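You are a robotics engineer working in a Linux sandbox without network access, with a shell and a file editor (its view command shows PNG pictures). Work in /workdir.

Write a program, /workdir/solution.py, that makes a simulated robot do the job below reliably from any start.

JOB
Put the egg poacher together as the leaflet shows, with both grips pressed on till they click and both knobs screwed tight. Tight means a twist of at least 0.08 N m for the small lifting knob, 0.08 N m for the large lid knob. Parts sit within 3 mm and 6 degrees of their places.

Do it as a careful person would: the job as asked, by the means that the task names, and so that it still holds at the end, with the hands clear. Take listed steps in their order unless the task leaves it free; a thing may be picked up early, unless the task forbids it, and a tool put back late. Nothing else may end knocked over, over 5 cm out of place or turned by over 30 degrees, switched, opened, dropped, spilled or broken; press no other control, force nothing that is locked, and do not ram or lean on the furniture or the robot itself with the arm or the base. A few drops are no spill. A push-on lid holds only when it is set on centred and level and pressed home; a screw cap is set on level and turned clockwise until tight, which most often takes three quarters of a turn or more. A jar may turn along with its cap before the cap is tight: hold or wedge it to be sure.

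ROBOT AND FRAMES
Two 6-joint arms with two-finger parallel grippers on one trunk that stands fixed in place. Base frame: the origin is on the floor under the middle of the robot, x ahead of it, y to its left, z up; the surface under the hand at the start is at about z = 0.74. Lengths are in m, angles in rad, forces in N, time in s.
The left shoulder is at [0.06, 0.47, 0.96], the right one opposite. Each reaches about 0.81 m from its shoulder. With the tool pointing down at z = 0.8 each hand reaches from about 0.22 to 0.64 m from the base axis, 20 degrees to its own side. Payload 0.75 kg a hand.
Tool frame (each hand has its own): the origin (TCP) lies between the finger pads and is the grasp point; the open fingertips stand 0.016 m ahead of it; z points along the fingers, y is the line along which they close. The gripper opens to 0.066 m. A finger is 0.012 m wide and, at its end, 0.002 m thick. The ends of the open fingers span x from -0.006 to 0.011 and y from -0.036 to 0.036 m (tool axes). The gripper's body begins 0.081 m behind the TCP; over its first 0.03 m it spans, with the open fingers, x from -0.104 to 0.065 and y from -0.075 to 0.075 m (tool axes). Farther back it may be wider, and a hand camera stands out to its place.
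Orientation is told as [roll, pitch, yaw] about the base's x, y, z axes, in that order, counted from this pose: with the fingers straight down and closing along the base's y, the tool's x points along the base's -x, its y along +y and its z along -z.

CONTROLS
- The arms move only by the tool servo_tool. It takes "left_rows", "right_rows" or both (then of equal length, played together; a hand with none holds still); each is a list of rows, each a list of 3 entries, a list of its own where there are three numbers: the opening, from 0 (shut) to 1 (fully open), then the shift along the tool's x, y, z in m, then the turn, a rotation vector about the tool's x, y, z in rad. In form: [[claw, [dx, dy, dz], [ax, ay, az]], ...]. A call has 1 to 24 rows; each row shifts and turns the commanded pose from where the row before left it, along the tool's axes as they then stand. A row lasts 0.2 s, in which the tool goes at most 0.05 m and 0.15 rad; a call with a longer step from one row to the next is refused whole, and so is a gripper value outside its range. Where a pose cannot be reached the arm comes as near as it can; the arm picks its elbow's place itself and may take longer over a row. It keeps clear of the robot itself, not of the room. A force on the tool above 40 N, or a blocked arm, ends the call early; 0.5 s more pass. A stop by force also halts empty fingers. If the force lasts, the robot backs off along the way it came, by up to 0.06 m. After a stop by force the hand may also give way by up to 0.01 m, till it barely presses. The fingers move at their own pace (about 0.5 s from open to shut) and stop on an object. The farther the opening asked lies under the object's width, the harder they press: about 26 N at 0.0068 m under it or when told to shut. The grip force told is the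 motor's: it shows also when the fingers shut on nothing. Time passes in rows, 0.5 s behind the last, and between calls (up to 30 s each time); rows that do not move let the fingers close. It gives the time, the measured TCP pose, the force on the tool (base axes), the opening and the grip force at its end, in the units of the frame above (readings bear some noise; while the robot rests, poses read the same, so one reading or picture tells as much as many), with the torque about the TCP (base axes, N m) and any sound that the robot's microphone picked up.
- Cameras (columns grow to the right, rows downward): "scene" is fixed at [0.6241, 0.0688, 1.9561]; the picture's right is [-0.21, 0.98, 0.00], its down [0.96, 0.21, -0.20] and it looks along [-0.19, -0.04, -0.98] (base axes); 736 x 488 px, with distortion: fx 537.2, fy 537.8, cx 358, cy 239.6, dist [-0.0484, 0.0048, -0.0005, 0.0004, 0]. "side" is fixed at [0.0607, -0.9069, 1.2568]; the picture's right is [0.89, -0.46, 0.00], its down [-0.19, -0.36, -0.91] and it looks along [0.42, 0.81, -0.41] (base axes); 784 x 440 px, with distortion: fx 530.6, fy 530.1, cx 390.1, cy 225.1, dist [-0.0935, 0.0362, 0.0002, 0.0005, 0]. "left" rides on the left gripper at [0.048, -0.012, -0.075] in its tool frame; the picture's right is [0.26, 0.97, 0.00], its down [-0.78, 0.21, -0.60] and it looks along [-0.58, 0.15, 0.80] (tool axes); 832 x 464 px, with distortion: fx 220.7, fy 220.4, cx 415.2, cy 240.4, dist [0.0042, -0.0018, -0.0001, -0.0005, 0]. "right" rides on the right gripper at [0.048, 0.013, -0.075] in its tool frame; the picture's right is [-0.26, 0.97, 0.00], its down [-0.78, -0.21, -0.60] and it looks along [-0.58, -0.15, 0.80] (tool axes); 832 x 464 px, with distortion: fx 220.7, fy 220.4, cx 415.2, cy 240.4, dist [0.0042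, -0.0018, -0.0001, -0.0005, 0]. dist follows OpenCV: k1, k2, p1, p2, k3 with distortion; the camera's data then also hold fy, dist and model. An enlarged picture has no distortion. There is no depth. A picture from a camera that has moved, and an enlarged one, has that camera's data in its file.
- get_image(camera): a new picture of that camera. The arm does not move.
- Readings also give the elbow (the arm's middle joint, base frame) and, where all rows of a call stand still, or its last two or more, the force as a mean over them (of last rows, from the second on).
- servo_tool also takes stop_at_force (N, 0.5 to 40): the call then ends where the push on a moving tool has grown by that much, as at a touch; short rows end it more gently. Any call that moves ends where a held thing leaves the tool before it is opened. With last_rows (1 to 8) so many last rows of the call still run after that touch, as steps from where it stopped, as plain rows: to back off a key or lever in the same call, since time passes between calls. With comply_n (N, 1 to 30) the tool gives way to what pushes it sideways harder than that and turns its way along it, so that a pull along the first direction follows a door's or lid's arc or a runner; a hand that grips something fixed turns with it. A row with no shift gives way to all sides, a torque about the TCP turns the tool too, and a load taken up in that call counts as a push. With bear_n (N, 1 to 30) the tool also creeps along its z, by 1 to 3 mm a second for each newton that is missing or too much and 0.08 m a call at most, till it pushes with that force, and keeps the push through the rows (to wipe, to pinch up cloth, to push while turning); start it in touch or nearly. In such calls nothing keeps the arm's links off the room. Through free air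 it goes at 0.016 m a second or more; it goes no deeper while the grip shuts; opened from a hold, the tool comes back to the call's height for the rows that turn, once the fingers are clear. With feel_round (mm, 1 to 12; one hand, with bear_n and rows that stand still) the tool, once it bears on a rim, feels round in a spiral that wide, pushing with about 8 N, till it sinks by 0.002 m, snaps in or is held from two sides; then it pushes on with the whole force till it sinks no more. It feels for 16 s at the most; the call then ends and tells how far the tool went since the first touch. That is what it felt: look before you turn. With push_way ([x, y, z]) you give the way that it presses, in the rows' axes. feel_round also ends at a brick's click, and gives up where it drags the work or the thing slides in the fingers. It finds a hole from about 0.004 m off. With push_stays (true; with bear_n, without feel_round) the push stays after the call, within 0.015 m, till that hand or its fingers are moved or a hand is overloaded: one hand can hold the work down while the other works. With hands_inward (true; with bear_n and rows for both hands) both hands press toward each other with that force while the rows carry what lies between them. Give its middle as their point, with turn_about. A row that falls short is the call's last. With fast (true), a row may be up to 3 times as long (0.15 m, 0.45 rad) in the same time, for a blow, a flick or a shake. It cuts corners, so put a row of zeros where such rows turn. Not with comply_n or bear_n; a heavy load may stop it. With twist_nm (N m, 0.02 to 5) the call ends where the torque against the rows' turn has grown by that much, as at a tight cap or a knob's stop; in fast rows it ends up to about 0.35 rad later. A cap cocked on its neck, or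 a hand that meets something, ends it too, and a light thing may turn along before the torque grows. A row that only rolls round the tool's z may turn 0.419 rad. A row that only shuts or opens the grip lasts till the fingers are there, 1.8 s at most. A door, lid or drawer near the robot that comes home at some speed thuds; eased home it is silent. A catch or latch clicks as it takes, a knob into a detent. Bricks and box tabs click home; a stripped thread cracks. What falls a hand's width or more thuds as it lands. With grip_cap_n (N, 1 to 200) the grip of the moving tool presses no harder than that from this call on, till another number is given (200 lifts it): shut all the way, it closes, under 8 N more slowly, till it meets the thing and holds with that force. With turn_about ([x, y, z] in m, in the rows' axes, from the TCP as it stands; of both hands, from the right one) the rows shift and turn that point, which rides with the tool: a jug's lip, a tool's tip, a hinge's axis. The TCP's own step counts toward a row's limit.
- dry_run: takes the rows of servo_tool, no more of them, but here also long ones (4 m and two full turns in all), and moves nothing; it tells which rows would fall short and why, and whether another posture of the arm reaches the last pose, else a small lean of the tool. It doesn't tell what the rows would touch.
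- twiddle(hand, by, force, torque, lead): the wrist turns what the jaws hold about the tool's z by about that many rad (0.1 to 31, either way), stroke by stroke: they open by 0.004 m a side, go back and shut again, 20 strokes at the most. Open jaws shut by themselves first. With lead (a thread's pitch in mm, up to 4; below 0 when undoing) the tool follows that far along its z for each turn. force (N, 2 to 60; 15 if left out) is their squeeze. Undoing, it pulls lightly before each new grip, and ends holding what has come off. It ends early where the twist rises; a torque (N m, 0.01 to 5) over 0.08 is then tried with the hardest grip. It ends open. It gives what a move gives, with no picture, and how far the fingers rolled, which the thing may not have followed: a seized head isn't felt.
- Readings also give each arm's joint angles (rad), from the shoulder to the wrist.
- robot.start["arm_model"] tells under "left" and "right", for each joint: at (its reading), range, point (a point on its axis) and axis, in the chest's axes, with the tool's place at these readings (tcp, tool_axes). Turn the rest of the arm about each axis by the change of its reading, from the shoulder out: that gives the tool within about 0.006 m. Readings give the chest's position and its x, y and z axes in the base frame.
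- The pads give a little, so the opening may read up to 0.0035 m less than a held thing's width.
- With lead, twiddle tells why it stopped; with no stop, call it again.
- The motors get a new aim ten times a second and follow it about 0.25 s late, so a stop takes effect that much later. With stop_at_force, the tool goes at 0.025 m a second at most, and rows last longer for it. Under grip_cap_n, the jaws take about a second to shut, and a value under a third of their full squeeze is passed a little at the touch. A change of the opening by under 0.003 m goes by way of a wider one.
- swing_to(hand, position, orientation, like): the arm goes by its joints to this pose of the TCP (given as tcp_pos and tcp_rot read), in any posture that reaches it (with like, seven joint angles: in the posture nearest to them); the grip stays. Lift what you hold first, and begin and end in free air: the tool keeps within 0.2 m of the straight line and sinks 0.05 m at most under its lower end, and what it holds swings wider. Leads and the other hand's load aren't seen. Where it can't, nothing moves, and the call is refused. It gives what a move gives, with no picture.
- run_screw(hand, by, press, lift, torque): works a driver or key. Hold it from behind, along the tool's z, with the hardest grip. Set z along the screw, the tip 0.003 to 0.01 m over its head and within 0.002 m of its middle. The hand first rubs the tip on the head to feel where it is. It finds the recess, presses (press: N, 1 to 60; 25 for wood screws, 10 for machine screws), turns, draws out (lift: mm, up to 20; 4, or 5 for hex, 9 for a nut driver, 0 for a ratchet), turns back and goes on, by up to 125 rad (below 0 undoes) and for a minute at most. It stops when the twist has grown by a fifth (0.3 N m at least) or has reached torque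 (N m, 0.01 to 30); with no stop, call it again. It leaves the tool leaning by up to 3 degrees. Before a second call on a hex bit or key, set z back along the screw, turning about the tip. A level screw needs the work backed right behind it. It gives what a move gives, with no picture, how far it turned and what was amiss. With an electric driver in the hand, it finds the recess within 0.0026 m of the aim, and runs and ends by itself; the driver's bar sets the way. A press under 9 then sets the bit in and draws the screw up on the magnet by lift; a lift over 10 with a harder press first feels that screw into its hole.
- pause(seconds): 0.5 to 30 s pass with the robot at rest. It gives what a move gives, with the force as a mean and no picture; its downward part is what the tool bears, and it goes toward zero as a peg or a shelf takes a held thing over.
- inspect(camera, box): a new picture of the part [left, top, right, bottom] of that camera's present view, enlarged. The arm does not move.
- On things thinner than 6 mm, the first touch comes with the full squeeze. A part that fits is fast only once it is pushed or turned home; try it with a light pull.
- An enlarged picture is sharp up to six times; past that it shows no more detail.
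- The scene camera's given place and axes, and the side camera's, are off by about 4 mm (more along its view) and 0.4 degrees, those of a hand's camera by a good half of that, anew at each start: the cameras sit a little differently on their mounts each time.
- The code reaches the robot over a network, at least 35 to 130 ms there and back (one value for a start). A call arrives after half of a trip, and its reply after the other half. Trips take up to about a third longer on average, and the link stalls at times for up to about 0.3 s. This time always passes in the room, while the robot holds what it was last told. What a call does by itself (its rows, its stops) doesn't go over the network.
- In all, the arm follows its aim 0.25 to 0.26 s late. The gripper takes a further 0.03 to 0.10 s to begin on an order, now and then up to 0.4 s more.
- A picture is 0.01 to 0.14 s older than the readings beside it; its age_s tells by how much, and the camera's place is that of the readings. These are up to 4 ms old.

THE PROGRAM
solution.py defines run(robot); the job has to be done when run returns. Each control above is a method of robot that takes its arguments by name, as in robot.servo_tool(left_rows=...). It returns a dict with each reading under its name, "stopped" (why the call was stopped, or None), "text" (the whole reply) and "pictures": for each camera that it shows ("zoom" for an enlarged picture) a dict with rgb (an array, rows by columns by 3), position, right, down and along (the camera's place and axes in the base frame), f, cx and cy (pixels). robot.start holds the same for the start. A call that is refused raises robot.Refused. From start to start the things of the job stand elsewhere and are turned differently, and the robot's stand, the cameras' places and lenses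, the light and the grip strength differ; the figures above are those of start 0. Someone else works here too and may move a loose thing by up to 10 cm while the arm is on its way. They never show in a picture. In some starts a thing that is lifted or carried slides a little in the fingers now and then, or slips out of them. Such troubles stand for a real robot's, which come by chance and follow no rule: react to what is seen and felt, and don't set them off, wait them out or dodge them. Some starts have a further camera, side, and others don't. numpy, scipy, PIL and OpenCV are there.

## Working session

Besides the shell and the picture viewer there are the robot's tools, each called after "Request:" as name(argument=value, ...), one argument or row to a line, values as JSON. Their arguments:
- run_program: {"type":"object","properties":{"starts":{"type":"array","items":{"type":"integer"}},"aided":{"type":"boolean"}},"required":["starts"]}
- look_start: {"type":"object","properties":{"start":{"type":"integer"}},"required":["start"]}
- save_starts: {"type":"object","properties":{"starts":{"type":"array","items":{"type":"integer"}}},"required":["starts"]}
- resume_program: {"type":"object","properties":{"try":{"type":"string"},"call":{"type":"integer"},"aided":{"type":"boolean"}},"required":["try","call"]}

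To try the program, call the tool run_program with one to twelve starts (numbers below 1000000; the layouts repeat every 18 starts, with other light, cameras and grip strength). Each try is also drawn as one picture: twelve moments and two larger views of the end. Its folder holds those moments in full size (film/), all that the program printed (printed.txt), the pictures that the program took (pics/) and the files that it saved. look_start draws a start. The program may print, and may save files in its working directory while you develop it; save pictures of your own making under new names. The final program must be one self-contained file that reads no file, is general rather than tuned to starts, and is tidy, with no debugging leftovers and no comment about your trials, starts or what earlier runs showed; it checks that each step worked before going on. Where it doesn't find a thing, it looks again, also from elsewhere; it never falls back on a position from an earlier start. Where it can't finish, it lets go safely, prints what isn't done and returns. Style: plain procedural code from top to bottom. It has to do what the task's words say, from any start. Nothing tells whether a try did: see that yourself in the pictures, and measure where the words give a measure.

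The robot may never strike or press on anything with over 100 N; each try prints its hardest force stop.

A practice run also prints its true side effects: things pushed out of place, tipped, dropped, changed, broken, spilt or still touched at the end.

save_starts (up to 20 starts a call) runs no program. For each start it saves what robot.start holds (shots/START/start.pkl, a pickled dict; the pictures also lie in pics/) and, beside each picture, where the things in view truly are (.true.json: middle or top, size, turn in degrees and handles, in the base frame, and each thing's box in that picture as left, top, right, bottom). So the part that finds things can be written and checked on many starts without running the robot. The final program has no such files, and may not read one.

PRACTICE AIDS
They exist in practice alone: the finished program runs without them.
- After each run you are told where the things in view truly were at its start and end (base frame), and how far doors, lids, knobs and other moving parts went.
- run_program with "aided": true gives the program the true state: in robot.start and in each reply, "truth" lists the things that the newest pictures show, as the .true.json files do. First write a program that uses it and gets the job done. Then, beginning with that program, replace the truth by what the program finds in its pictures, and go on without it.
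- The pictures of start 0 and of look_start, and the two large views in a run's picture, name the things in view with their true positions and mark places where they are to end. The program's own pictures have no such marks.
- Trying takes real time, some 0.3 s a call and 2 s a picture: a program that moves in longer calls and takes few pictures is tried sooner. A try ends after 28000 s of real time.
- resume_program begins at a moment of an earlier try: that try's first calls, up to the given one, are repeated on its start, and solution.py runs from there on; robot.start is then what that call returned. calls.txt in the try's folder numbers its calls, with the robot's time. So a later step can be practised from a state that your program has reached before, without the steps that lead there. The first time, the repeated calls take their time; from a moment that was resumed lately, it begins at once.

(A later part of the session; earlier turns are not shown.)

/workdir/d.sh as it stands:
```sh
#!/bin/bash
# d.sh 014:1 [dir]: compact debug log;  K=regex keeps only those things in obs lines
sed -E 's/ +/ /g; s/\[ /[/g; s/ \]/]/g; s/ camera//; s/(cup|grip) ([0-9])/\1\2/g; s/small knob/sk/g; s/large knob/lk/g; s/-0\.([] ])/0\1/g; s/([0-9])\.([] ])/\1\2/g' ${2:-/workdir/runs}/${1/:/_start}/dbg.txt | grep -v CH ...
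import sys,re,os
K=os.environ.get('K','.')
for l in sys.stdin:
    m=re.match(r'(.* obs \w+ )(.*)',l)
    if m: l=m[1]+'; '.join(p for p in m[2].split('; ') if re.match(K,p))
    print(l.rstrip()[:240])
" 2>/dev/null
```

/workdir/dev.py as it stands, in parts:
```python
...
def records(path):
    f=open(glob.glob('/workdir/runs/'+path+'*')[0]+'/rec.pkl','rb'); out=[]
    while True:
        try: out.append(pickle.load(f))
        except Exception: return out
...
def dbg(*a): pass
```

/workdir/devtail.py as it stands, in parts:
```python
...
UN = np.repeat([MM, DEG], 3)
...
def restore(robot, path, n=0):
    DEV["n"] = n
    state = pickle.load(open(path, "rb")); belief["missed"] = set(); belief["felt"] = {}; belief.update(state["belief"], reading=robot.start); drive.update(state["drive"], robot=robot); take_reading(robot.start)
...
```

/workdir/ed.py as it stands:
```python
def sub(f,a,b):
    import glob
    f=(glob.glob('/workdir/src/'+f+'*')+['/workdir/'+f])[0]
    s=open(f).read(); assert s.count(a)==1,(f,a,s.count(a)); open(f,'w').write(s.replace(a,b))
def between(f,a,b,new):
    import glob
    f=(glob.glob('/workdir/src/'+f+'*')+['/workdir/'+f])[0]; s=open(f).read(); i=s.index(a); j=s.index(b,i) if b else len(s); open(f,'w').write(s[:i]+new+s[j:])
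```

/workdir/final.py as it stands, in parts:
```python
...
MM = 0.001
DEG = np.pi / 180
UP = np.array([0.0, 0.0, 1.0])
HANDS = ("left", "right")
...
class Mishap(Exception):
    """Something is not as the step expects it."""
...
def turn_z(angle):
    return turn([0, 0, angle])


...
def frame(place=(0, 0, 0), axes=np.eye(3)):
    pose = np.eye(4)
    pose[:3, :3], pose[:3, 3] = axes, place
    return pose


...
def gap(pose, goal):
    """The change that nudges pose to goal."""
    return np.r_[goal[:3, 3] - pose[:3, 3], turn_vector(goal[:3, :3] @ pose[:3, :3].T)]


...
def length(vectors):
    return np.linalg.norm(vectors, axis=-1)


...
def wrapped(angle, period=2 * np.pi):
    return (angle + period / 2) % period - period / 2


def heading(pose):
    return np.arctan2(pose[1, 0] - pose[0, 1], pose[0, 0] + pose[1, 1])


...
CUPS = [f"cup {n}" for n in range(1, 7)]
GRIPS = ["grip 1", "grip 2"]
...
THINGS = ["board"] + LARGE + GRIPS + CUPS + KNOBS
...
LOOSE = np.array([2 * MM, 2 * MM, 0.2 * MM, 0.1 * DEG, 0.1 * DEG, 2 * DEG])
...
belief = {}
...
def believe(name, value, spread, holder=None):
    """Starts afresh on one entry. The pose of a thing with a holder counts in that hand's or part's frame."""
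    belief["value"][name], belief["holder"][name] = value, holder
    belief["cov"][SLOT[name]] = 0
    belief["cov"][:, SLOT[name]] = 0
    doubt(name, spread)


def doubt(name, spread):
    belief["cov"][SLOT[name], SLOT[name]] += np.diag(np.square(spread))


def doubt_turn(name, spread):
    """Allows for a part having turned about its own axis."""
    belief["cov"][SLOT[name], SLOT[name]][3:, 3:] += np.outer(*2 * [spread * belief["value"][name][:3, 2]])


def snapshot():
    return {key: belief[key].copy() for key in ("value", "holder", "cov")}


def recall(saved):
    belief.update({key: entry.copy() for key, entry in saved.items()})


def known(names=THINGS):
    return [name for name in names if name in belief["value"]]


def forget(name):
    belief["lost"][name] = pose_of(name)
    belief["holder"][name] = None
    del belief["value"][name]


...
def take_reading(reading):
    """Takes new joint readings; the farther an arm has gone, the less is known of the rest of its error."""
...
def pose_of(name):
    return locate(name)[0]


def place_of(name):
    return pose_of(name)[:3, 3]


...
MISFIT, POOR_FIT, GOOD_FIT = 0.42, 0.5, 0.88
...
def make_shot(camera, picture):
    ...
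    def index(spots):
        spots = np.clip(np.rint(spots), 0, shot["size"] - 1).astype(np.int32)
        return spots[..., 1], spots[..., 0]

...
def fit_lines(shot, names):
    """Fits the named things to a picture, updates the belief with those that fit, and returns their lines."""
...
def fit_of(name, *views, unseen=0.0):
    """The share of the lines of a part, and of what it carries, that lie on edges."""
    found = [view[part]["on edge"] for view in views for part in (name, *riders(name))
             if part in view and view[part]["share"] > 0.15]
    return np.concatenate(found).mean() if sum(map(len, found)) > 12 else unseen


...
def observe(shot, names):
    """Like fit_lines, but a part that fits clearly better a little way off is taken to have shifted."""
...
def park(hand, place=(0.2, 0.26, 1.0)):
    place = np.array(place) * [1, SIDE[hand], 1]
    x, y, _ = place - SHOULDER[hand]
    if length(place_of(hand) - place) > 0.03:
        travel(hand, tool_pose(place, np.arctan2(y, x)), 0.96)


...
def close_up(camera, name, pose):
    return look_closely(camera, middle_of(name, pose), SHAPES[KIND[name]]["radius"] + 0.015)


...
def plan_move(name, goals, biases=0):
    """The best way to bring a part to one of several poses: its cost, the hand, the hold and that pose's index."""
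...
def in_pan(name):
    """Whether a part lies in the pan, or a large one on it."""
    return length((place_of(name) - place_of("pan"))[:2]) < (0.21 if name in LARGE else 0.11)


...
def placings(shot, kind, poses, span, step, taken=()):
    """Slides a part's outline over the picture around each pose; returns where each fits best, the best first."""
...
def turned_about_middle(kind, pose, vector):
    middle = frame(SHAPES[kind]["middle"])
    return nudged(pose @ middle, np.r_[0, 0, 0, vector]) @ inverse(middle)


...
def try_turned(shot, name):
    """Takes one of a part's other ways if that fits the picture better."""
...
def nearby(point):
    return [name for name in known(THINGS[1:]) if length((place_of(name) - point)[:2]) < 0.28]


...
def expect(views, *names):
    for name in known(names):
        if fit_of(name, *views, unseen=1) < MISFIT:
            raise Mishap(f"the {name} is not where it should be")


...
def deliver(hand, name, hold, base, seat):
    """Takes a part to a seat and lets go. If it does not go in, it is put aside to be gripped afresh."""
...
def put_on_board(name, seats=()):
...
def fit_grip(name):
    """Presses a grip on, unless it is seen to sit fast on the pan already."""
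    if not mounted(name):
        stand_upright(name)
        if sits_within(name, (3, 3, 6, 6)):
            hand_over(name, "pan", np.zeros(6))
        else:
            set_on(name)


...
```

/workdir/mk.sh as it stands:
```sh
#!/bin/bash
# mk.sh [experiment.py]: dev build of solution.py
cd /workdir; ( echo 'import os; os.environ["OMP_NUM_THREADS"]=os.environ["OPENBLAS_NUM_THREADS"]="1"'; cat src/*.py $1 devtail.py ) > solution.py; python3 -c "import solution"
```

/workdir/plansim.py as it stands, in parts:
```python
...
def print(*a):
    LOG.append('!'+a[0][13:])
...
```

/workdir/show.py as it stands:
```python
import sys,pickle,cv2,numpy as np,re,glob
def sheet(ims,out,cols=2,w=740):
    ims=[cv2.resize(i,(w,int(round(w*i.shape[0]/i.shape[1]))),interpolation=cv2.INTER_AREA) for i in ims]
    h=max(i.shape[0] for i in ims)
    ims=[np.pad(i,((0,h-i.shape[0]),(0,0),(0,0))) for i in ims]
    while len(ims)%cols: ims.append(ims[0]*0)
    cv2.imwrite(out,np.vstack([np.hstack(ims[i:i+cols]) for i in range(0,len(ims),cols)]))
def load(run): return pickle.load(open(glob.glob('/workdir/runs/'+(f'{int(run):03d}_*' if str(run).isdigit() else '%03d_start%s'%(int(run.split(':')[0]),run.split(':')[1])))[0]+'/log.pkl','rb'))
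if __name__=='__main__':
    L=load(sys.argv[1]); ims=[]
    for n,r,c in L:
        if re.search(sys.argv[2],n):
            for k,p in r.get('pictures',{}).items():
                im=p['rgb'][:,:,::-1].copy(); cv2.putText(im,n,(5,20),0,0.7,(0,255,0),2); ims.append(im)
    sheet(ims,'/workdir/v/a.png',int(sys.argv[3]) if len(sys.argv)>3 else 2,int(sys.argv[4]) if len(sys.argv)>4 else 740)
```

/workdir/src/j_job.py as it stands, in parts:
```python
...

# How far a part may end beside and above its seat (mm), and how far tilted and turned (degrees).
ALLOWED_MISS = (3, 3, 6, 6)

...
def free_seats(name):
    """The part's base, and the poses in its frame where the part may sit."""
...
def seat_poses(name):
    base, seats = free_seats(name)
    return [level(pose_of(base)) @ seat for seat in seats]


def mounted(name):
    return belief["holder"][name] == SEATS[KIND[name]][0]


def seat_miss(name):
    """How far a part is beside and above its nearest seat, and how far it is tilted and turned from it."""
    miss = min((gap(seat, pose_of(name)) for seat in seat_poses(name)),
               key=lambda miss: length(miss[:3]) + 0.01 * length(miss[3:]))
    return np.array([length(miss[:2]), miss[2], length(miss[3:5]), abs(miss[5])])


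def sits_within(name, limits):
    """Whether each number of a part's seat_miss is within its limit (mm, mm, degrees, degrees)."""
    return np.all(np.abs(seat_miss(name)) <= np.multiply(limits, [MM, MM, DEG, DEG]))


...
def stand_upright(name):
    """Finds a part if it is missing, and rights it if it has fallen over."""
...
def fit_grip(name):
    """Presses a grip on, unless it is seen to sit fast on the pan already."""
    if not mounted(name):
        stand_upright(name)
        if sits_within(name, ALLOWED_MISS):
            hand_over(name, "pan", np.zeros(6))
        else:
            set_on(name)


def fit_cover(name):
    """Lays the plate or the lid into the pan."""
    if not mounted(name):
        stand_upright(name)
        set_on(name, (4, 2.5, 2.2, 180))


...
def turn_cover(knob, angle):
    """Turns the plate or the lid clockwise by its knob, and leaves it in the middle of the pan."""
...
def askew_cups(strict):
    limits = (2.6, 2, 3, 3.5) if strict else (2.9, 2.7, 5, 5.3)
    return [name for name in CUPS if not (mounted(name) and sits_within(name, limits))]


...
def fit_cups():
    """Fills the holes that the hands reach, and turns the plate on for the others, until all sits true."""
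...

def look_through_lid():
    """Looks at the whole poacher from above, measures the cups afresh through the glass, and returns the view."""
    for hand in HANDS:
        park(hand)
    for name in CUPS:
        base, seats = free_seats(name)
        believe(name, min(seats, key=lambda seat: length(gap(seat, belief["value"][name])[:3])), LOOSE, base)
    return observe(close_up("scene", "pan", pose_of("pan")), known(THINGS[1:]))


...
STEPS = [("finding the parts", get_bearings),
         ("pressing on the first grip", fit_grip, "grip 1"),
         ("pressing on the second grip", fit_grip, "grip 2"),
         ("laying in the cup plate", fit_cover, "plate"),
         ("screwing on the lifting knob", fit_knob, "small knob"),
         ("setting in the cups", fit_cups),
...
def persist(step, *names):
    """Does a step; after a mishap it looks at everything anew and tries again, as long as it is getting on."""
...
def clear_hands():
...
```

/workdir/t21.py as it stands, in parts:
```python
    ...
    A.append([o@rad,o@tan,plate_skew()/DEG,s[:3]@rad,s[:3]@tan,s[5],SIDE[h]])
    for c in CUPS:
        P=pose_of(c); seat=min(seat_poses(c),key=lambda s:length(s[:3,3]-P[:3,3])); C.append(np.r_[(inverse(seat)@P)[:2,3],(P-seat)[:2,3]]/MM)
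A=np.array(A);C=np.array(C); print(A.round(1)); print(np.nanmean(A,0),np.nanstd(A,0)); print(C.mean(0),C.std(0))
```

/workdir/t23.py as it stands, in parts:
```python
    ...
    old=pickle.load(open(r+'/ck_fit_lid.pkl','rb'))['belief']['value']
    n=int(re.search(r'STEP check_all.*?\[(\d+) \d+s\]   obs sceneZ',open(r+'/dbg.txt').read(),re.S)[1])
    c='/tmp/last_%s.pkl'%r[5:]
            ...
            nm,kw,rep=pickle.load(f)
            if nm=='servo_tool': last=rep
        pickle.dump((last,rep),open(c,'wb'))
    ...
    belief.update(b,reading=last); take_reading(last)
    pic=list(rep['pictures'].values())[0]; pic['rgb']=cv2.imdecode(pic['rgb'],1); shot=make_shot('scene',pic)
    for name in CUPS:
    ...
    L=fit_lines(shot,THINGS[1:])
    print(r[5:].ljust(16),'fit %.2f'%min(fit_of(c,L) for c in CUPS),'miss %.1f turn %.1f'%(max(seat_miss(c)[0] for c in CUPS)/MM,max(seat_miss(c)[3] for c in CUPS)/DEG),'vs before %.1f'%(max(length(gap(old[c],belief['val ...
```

Request:
resume_program(
  try="032_start79678",
  call=516,
)

```text
start 79678: the program ran to its end; ended at 901 s after 146 calls; force stops 0; side effects: none; picture: runs/040_start79678/film.png
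truly, at the start (base frame, m): poaching pan middle [0.522, 0.021, 0.784], turned -92.0 degrees; cup plate middle [0.587, 0.421, 0.764], turned -50.0 degrees; poaching cup middle [0.36, 0.342, 0.776], turned 88.0 degrees; poaching cup middle [0.357, 0.242, 0.776], turned 88.0 degrees; poaching cup middle [0.329, 0.15, 0.776], turned 18.0 degrees; poaching cup middle [0.345, -0.088, 0.776], turned -92.0 degrees; poaching cup middle [0.341, -0.188, 0.776], turned -92.0 degrees; poaching cup middle [0.338, -0.288, 0.776], turned -92.0 degrees; poacher lid middle [0.511, -0.297, 0.787], turned -92.0 degrees; pan grip middle [0.376, 0.486, 0.761], turned 157.0 degrees; pan grip middle [0.338, -0.378, 0.763], turned -92.0 degrees; small lifting knob middle [0.323, 0.052, 0.765], turned -26.0 degrees; large lid knob middle [0.346, -0.009, 0.766], turned -92.0 degrees; long beech board middle [0.477, 0.023, 0.746], turned -92.0 degrees
truly, at the end (base frame, m): poaching pan middle [0.517, 0.025, 0.784], turned -92.0 degrees; cup plate middle [0.516, 0.025, 0.811], turned 148.0 degrees; poaching cup middle [0.481, 0.092, 0.799], turned 119.0 degrees; poaching cup middle [0.591, 0.022, 0.799], turned -3.0 degrees; poaching cup middle [0.556, 0.09, 0.799], turned 59.0 degrees; poaching cup middle [0.475, -0.037, 0.799], turned -123.0 degrees; poaching cup middle [0.44, 0.028, 0.799], turned 178.0 degrees; poaching cup middle [0.549, -0.041, 0.799], turned -54.0 degrees; poacher lid middle [0.516, 0.026, 0.844], turned -176.0 degrees; pan grip middle [0.521, 0.175, 0.814], turned 88.0 degrees; pan grip middle [0.513, -0.125, 0.814], turned 89.0 degrees; small lifting knob middle [0.516, 0.025, 0.827], turned -133.0 degrees; large lid knob middle [0.516, 0.026, 0.884],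 turned -166.0 degrees; long beech board middle [0.477, 0.023, 0.746], turned -92.0 degrees
```

```bash
cd /workdir && ./d.sh 040:79678 | grep -E "UNDER|MISHAP|STEP|MISS|REST|STRAY|find|Error|FINAL" | sed 's/np.float64//g; s/array//g' | cut -c1-200
```

```text
[573 739s] MISS lid [1.85 0.23 0.3 0.62]
[573 739s] STEP fit_lid
[575 743s] UNDER [((0.95), ([1.1, -0.1, 0.1, 1.2])), ((0.98), ([1 , 0.1, 0.1, 0.4])), ((0.9), ([0.5, -0.1, 0.1, 1.7])), ((0.89), ([1.7, 0.1, 0.1, 0.4])), ((0.91), ([
[575 743s] STEP fit_knob lk
[610 777s] MISS lk [0.28 3.24 0.29 0.88]
[660 898s] STEP check_all
[662 901s] FINAL plate [1.3 0.1 0.1 0.7]; lid [1.2 0.3 0.2 3.7]; grip1 [0.1 0.7 0.3 0.6]; grip2 [0.2 0.3 0.3 0.3]; cup1 [1 -0.1 0.1 1.4]; cup2 [0.9 0 0.1 0.4]; cup3 [0.6 -0.1 0.1 2.4]; cup4 [1.7 0.1 0
```

```bash
cd /workdir && python3 - <<'E'
s=open('t23.py').read()
i=s.index("    print(r[5:].ljust")
s=s[:i]+'''    out=[]
    for c in CUPS:
        P=pose_of(c)
        best=placings(shot,'cup',[turned_about_middle('cup',P,a*DEG*UP) for a in np.arange(-30,31,1.5)],0,1.5*MM)[0]
        b=snapshot(); try_turned(shot,c); fit_lines(shot,[c]); t=seat_miss(c)[3]/DEG; recall(b)
        doubt_turn(c,8*DEG); fit_lines(shot,[c]); u=seat_miss(c)[3]/DEG; recall(b)
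        out.append((abs(gap(P,best)[5]/DEG),t,u))
    print(r[5:].ljust(16),np.round(np.max(out,0),1),end=' | ')
'''
open('t24.py','w').write(s)
E
python3 t24.py 040; echo; python3 t24.py '03[1239]'
```

```text
031_start151263  [28.5  0.4 10.9] | 031_start157792  [30.   1.   1.1] | 031_start165508  [28.5  1.   2.8] | 031_start393266  [28.5  0.9  2.2] | 031_start420995  [25.5  0.7  6.4] | 031_start526542  [28.5  1.9  2.1] | 031_start5786    [3.  1.6 2.1] | 031_start693247  [30.   1.3  1.6] | 031_start704845  [28.5  0.9  9.9] | 031_start730175  [4.5 1.8 7.6] | 031_start836619  [25.5  1.3 10. ] | 032_start173670  [24.   0.6  0.7] | 032_start197585  [30.   1.2  7.8] | 032_start313014  [30.   1.6  1.7] | 032_start357296  [30.   2.7  5.5] | 032_start400399  [28.5  1.5  3.8] | 032_start491238  [4.5 1.3 2. ] | 032_start713255  [27.   0.8  4.7] | 032_start730742  [27.   1.  10.1] | 032_start78627   [25.5  1.5  7.7] | 032_start79678   [28.5  3.2  6.6] | 032_start801531  [27.   2.7 10.1] | 032_start966046  [28.5  0.3  0.4] | 033_start1       [28.5  1.4  1.5] | 033_start11      [27.   1.7  2.3] | 033_start12      [30.   0.7  0.9] | 033_start13      [30.   1.3  1.5] | 033_start15      [28.5  2.1 10.9] | 033_start17      [15.   1.9  2.9] | 033_start2       [30.   1.6  1.7] | 033_start3       [27.   1.5  2.2] | 033_start5       [30.   2.5 10. ] | 033_start6       [4.5 0.6 0.7] | 033_start8       [27.   2.4  2.5] | 033_start9       [13.5  1.1  1.7] | 039_start129391  [28.5  2.2  2.6] | 039_start294538  [27.   0.8  0.9] | 039_start30728   [30.   0.8  9.8] | 039_start367450  [28.5  0.9  2.5] | 039_start442295  [25.5  1.4  2.4] | 039_start525937  [15.   1.2  1.5] | 039_start611123  [22.5  1.9  7.1] | 039_start748805  [28.5  2.7  2.5] | 039_start831932  [30.   1.2  2. ] | 039_start877006  [24.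   1.5  1.6] | 039_start893462  [27.   0.7  7.8] | 039_start958607  [24.   1.5  1.7] | Traceback (most recent call last):
  File "/workdir/t24.py", line 12, in <module>
    nm,kw,rep=pickle.load(f)
              ~~~~~~~~~~~^^^
EOFError: Ran out of input
```

```bash
cd /workdir; cat > t25.py <<'E'
from dev import *
import re
R=[]
for r in sorted(glob.glob('runs/033_*')):
    t=open(r+'/dbg.txt').read(); c='/tmp/cups_%s.pkl'%r[5:]
    a=int(re.search(r'CHECKPOINT fit_lid call (\d+)',t)[1]); z=int(re.search(r'CHECKPOINT fit_knoblargeknob call (\d+)',t)[1])
    obs=[int(x) for x in re.findall(r'\[(\d+) \d+s\]   obs sceneZ',t)]
    six=[n for n in obs if a<n<z and all(n+k in obs for k in range(6))]
    if not six: continue
    n=six[-1]
    if 'PLAN cup' in t[t.index('[%d '%n):] or 'swung' in t[t.index('[%d '%n):t.index('CHECKPOINT fit_knoblarge')]: continue
    if not os.path.exists(c):
        f=open(r+'/rec.pkl','rb'); reps=[]
        for i in range(n+6):
            nm,kw,rep=pickle.load(f)
            if nm=='servo_tool': last=rep
            if i>=n: reps.append(rep)
        pickle.dump((last,reps),open(c,'wb'))
    last,reps=pickle.load(open(c,'rb'))
    belief.update(pickle.load(open(r+'/ck_fit_knoblargeknob.pkl','rb'))['belief'],reading=last); take_reading(last); forget('lid'); doubt('pan',LOOSE); doubt('plate',LOOSE/3)
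    for name,rep in zip(CUPS,reps):
        pic=list(rep['pictures'].values())[0]; pic['rgb']=cv2.imdecode(pic['rgb'],1); shot=make_shot('scene',pic)
        observe(shot,nearby(place_of(name))); b=snapshot(); h=heading(belief['value'][name]); row=[]
        for a in (0,-5,5,-8,8,-12,12,-20,20):
            recall(b); belief['value'][name]=belief['value'][name]@frame(axes=turn_z(a*DEG))
            doubt(name,LOOSE); doubt_turn(name,float(sys.argv[1])*DEG); try_turned(shot,name); observe(shot,nearby(place_of(name)) if len(sys.argv)<3 else [name])
            row.append(wrapped(heading(belief['value'][name])-h)/DEG)
        recall(b); R.append(row)
R=np.array(R); print(len(R),'share within 3deg',np.round((abs(R)<3).mean(0),2),'worst at 0',np.sort(abs(R[:,0]))[-4:].round(1))
E
python3 t25.py 0; python3 t25.py 4 & python3 t25.py 4 1; wait
```

```text
54 share within 3deg [1.   0.31 0.3  0.28 0.28 0.94 0.96 0.93 0.93] worst at 0 [0.3 0.3 0.6 0.6]
54 share within 3deg [0.98 1.   0.98 1.   0.94 0.91 0.93 0.96 0.98] worst at 0 [0.4 0.8 0.9 4.3]
Still running in the background as job /tmp/bash_jobs.1000/5c2ef990a73a (pid 15173).
```

```bash
cd /workdir && kill -- -$(cat /tmp/bash_jobs.1000/5c2ef990a73a/pid) 2>/dev/null; cat /tmp/bash_jobs.1000/5c2ef990a73a/stdout; python3 - <<'E'
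from ed import *
between('j_','def look_through_lid():','STEPS = ','''def review_cups():
    """Measures each cup's place and turn anew from above, and forgets a cup that is not there."""
    for hand in HANDS:
        park(hand)
    for name in known(CUPS):
        shot = close_up("scene", name, pose_of(name))
        doubt(name, LOOSE)
        doubt_turn(name, 4 * DEG)
        try_turned(shot, name)
        if fit_of(name, observe(shot, nearby(place_of(name))), unseen=1) < POOR_FIT:
            forget(name)
    dbg("REVIEW", *[np.round(seat_miss(n) / UN[1:5], 1) for n in known(CUPS)])


def look_through_lid():
    """Looks at the whole poacher from above, finds the cups' places afresh through the glass, and returns the view."""
    for hand in HANDS:
        park(hand)
    for name in CUPS:
        base, seats = free_seats(name)
        believe(name, min(seats, key=lambda seat: length(gap(seat, belief["value"][name])[:3])), LOOSE, base)
    return observe(close_up("scene", "pan", pose_of("pan")), known(THINGS[1:]))


def fit_lid():
    """Sees that the cups sit true, with the lid put aside if it has gone on badly, and puts the lid on."""
    stand_upright("lid")
    if not mounted("lid") and (in_pan("lid") or belief["holder"]["lid"] and askew_cups(False)):
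        put_on_board("lid", seat_poses("lid"))
    if not belief["holder"]["lid"]:
        review_cups()
        fit_cups()
    fit_cover("lid")
    view = look_through_lid()
    dbg("UNDER", *["%.2f %.1f" % (fit_of(n, view), seat_miss(n)[0] / MM) for n in CUPS])
    for name in CUPS if "lid" not in belief["lost"] else []:
        if fit_of(name, view, unseen=1) < POOR_FIT or not sits_within(name, ALLOWED_MISS):
            forget("lid")
            raise Mishap(f"the {name} has shifted under the lid")


def check_all():
    """Centres the lid if need be, and looks from above whether all parts sit in their places."""
    if seat_miss("lid")[0] > 2.5 * MM:
        turn_cover("large knob", 0)
    expect([look_through_lid()], "pan", *GRIPS, *CUPS, "lid", "large knob")
    for name in THINGS[2:]:
        if not sits_within(name, ALLOWED_MISS):
            raise Mishap(f"the {name} is out of its place")


''')
sub('j_','''        if sits_within(name, ALLOWED_MISS):
            hand_over''','''        if sits_within(name, (3, 3, 6, 6)):
            hand_over''')
sub('j_','''# How far a part may end beside and above its seat (mm), and how far tilted and turned (degrees).
ALLOWED_MISS = (3, 3, 6, 6)''','''# How far a part may end beside and above its seat (mm) and tilted (degrees); its turn is checked as it goes on.
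ALLOWED_MISS = (3, 3, 6, 180)''')
E
cat > e_tmp.py <<'E'
def run(robot):
    """a cup is set in turned by 8 degrees and believed true; later the check under the lid is made to fail once"""
    global ALLOWED_MISS
    restore(robot, '/workdir/runs/032_start79678/ck_fit_lid.pkl', 516)
    name = "cup 4"
    cost, hand, hold, index = plan_move(name, seat_poses(name)); seat = free_seats(name)[1][index]
    deliver(hand, name, hold, "plate", seat @ frame([-1.5 * MM, 0, 0], turn_z(8 * DEG)))
    belief["value"][name] = belief["value"][name] @ frame(axes=turn_z(-8 * DEG))
    ALLOWED_MISS = (0.1, 3, 6, 180)
    persist(*STEPS[6][1:])
    ALLOWED_MISS = (3, 3, 6, 180)
    for e in STEPS[7:]: persist(*e[1:])
    clear_hands()
E
./mk.sh e_tmp.py
```

```text
54 share within 3deg [1.   0.31 0.3  0.28 0.28 0.94 0.96 0.93 0.93] worst at 0 [0.3 0.3 0.6 0.6]
54 share within 3deg [0.98 1.   0.98 1.   0.94 0.91 0.93 0.96 0.98] worst at 0 [0.4 0.8 0.9 4.3]
54 share within 3deg [1.   0.87 0.87 0.72 0.7  0.85 0.85 0.96 0.96] worst at 0 [0.3 0.4 0.8 0.9]
```

Request:
resume_program(
  try="032_start79678",
  call=516,
)

```text
start 79678: the program ran to its end; ended at 1006 s after 243 calls; force stops 0; side effects: none; picture: runs/041_start79678/film.png
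truly, at the start (base frame, m): poaching pan middle [0.522, 0.021, 0.784], turned -92.0 degrees; cup plate middle [0.587, 0.421, 0.764], turned -50.0 degrees; poaching cup middle [0.36, 0.342, 0.776], turned 88.0 degrees; poaching cup middle [0.357, 0.242, 0.776], turned 88.0 degrees; poaching cup middle [0.329, 0.15, 0.776], turned 18.0 degrees; poaching cup middle [0.345, -0.088, 0.776], turned -92.0 degrees; poaching cup middle [0.341, -0.188, 0.776], turned -92.0 degrees; poaching cup middle [0.338, -0.288, 0.776], turned -92.0 degrees; poacher lid middle [0.511, -0.297, 0.787], turned -92.0 degrees; pan grip middle [0.376, 0.486, 0.761], turned 157.0 degrees; pan grip middle [0.338, -0.378, 0.763], turned -92.0 degrees; small lifting knob middle [0.323, 0.052, 0.765], turned -26.0 degrees; large lid knob middle [0.346, -0.009, 0.766], turned -92.0 degrees; long beech board middle [0.477, 0.023, 0.746], turned -92.0 degrees
truly, at the end (base frame, m): poaching pan middle [0.516, 0.024, 0.784], turned -91.0 degrees; cup plate middle [0.516, 0.025, 0.811], turned 89.0 degrees; poaching cup middle [0.555, 0.089, 0.799], turned 60.0 degrees; poaching cup middle [0.552, -0.041, 0.799], turned -62.0 degrees; poaching cup middle [0.592, 0.023, 0.799], turned 0.0 degrees; poaching cup middle [0.442, 0.028, 0.799], turned 178.0 degrees; poaching cup middle [0.48, 0.091, 0.799], turned 119.0 degrees; poaching cup middle [0.476, -0.039, 0.799], turned -121.0 degrees; poacher lid middle [0.517, 0.025, 0.844], turned -128.0 degrees; pan grip middle [0.519, 0.174, 0.814], turned 89.0 degrees; pan grip middle [0.514, -0.126, 0.814], turned 89.0 degrees; small lifting knob middle [0.516, 0.025, 0.827], turned 168.0 degrees; large lid knob middle [0.517, 0.025, 0.884], turned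 -111.0 degrees; long beech board middle [0.477, 0.023, 0.746], turned -92.0 degrees
Trying again: stopped in row 7 (right hand): the held thing left the tool; the commanded pose is now the measured one.
```

```bash
cd /workdir && ./d.sh 041:79678 | grep -E "UNDER|REVIEW|MISHAP|STEP|MISS|REST|STRAY|find|Error|FINAL" | cut -c1-170
```

```text
[540 706s] STEP fit_lid
[547 710s] REVIEW [1 0.4 0.2 1.5] [0.9 0.3 0.2 0.3] [0.5 0.1 0.2 2] [2.2 -0.3 1.2 8.6] [1 0 0.1 0.6] [2.2 0.2 0.1 0.3]
[579 745s] MISS cup4 [0.98 0.13 0.11 0.08]
[579 745s] STRAY 4.2
[600 772s] STRAY 2.4
[613 789s] MISHAP stopped in row 7 (right hand): the held thing left the tool; the commanded pose is now the measured one
[619 797s] find lid 0.97 (array([498., -298., 752]), 0, 0, 0)
[629 802s] REVIEW [0.9 0.3 0.2 2] [0.8 0.4 0.2 0.1] [0.3 0.2 0.3 1.7] [0.8 0.2 0.1 0.1] [1 0.3 0.3 0.8] [2.2 0.1 0.1 0.3]
[629 802s] STRAY 2.4
[681 858s] MISS lid [1.4 0.27 0.21 0.17]
[683 862s] UNDER 0.92 1.0 0.98 0.8 0.91 0.2 0.96 0.9 0.92 1.0 0.97 2.3
[683 862s] STEP fit_knob lk
[710 888s] MISS lk [0.31 2.93 0.52 1.92]
[757 1002s] STEP check_all
[759 1006s] FINAL plate [0.3 0.1 0.2 0.3]; lid [1.1 0.1 0.2 7.3]; grip1 [0.1 1 0.4 0.5]; grip2 [0.3 0 0.2 0.3]; cup1 [0.9 -0.2 0.2 2.4]; cup2 [0.6 -0.2 0.2 0.1]; cup3 [0.
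```

```bash
cd /workdir && df -h . | tail -1 && ls && wc -l src/*.py && diff <(cat src_v12/j_job.py) src/j_job.py | head -250
```

```text
/dev/vda        252G   63G   19G  78% /
b.txt
ba.pkl
ba.py
cm.py
crop.py
d.sh
dev.py
devtail.py
e.py
e1.py
e2.py
e3.py
e4.py
e5.py
e6.py
e7.py
e8.py
e9.py
e_drop.py
e_drop2.py
e_tmp.py
ed.py
el.py
fb.py
fb.sh
final.py
final_v12.py
fing.pkl
fing.py
gs.py
h1.py
h2.py
h3.py
hk.py
kin.py
mk.sh
mkfinal.py
mont.py
pics
pics.py
plansim.py
raw.py
replay.py
rg.sh
runs
shots
show.py
solution.py
src
src_v1
src_v10
src_v11
src_v12
src_v2
src_v3
src_v4
src_v5
src_v6
src_v7
src_v8
src_v9
start0
t1.py
t10.py
t11.py
t12.py
t13.py
t14.py
t15.py
t16.py
t17.py
t18.py
t19.py
t2.py
t20.py
t21.py
t22.py
t23.py
t24.py
t25.py
t3.py
t4.py
t4b.py
t4c.py
t5.py
t6.py
t7.py
t8.py
t9.py
tr.sh
tri.py
v
xlib.py
   108 src/a_base.py
   178 src/b_shapes.py
    54 src/c_arm.py
   192 src/d_filter.py
   307 src/e_vision.py
   194 src/f_motion.py
   323 src/g_plan.py
   249 src/h_find.py
   242 src/i_hands.py
   444 src/j_job.py
  2291 total
10a11,13
> # How far a part may end beside and above its seat (mm) and tilted (degrees); its turn is checked as it goes on.
> ALLOWED_MISS = (3, 3, 6, 180)
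> 
338a342,365
> def review_cups():
>     """Measures each cup's place and turn anew from above, and forgets a cup that is not there."""
>     for hand in HANDS:
>         park(hand)
>     for name in known(CUPS):
>         shot = close_up("scene", name, pose_of(name))
>         doubt(name, LOOSE)
>         doubt_turn(name, 4 * DEG)
>         try_turned(shot, name)
>         if fit_of(name, observe(shot, nearby(place_of(name))), unseen=1) < POOR_FIT:
>             forget(name)
>     dbg("REVIEW", *[np.round(seat_miss(n) / UN[1:5], 1) for n in known(CUPS)])
> 
> 
> def look_through_lid():
>     """Looks at the whole poacher from above, finds the cups' places afresh through the glass, and returns the view."""
>     for hand in HANDS:
>         park(hand)
>     for name in CUPS:
>         base, seats = free_seats(name)
>         believe(name, min(seats, key=lambda seat: length(gap(seat, belief["value"][name])[:3])), LOOSE, base)
>     return observe(close_up("scene", "pan", pose_of("pan")), known(THINGS[1:]))
> 
> 
340c367
<     """Puts the lid on. If that went wrong before, the lid is put aside and the cups are looked at and set right."""
---
>     """Sees that the cups sit true, with the lid put aside if it has gone on badly, and puts the lid on."""
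342,350c369,372
<     if not mounted("lid") and ("lid" in belief["lost"] or in_pan("lid") or askew_cups(False)):
<         if belief["holder"]["lid"] or in_pan("lid"):
<             put_on_board("lid", seat_poses("lid"))
<         for name in known(CUPS):
<             shot = close_up("scene", name, pose_of(name))
<             doubt(name, LOOSE)
<             try_turned(shot, name)
<             if fit_of(name, observe(shot, nearby(place_of(name))), unseen=1) < POOR_FIT:
<                 forget(name)
---
>     if not mounted("lid") and (in_pan("lid") or belief["holder"]["lid"] and askew_cups(False)):
>         put_on_board("lid", seat_poses("lid"))
>     if not belief["holder"]["lid"]:
>         review_cups()
352a375,380
>     view = look_through_lid()
>     dbg("UNDER", *["%.2f %.1f" % (fit_of(n, view), seat_miss(n)[0] / MM) for n in CUPS])
>     for name in CUPS if "lid" not in belief["lost"] else []:
>         if fit_of(name, view, unseen=1) < POOR_FIT or not sits_within(name, ALLOWED_MISS):
>             forget("lid")
>             raise Mishap(f"the {name} has shifted under the lid")
359,361c387
<     for hand in HANDS:
<         park(hand)
<     expect([observe(close_up("scene", "pan", pose_of("pan")), THINGS[1:])], "pan", *GRIPS, "lid", "large knob")
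---
>     expect([look_through_lid()], "pan", *GRIPS, *CUPS, "lid", "large knob")
363c389
<         if not sits_within(name, (3, 3, 6, 180)):
---
>         if not sits_within(name, ALLOWED_MISS):
```

```bash
cd /workdir && cat e_tmp.py && cat mk.sh && cat mkfinal.py
```

```text
def run(robot):
    """a cup is set in turned by 8 degrees and believed true; later the check under the lid is made to fail once"""
    global ALLOWED_MISS
    restore(robot, '/workdir/runs/032_start79678/ck_fit_lid.pkl', 516)
    name = "cup 4"
    cost, hand, hold, index = plan_move(name, seat_poses(name)); seat = free_seats(name)[1][index]
    deliver(hand, name, hold, "plate", seat @ frame([-1.5 * MM, 0, 0], turn_z(8 * DEG)))
    belief["value"][name] = belief["value"][name] @ frame(axes=turn_z(-8 * DEG))
    ALLOWED_MISS = (0.1, 3, 6, 180)
    persist(*STEPS[6][1:])
    ALLOWED_MISS = (3, 3, 6, 180)
    for e in STEPS[7:]: persist(*e[1:])
    clear_hands()
#!/bin/bash
# mk.sh [experiment.py]: dev build of solution.py
cd /workdir; ( echo 'import os; os.environ["OMP_NUM_THREADS"]=os.environ["OPENBLAS_NUM_THREADS"]="1"'; cat src/*.py $1 devtail.py ) > solution.py; python3 -c "import solution"
import glob,re
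s=''.join(open(f).read() for f in sorted(glob.glob('/workdir/src/*.py')))
s=''.join(l for l in s.splitlines(True) if not re.match(r'\s*(dbg|rep)\(',l)).rstrip()+'\n'
open('/workdir/final.py','w').write(s)
import ast,collections
t=ast.parse(s)
used=collections.Counter(n.id for n in ast.walk(t) if isinstance(n,ast.Name) and isinstance(n.ctx,ast.Load))
for n in t.body:
    names=[n.name] if isinstance(n,ast.FunctionDef) else [x.id for x in ast.walk(n) if isinstance(x,ast.Name) and isinstance(x.ctx,ast.Store)] if isinstance(n,ast.Assign) else [a.name for a in n.names] if isinstance(n,(ast.Import,ast.ImportFrom)) else []
    for x in names:
        if not used[x]: print('unused',x)
    if isinstance(n,ast.FunctionDef):
        st={x.id for x in ast.walk(n) if isinstance(x,ast.Name) and isinstance(x.ctx,ast.Store)}|{a.arg for a in ast.walk(n) if isinstance(a,ast.arg)}
        ld={x.id for x in ast.walk(n) if isinstance(x,ast.Name) and isinstance(x.ctx,ast.Load)}
        if st-ld-{'_'}: print('unused in',n.name,st-ld-{'_'})
for i,l in enumerate(s.splitlines(),1):
    if len(l)>120: print(i,l)
print(len(s.splitlines()),'lines')
```

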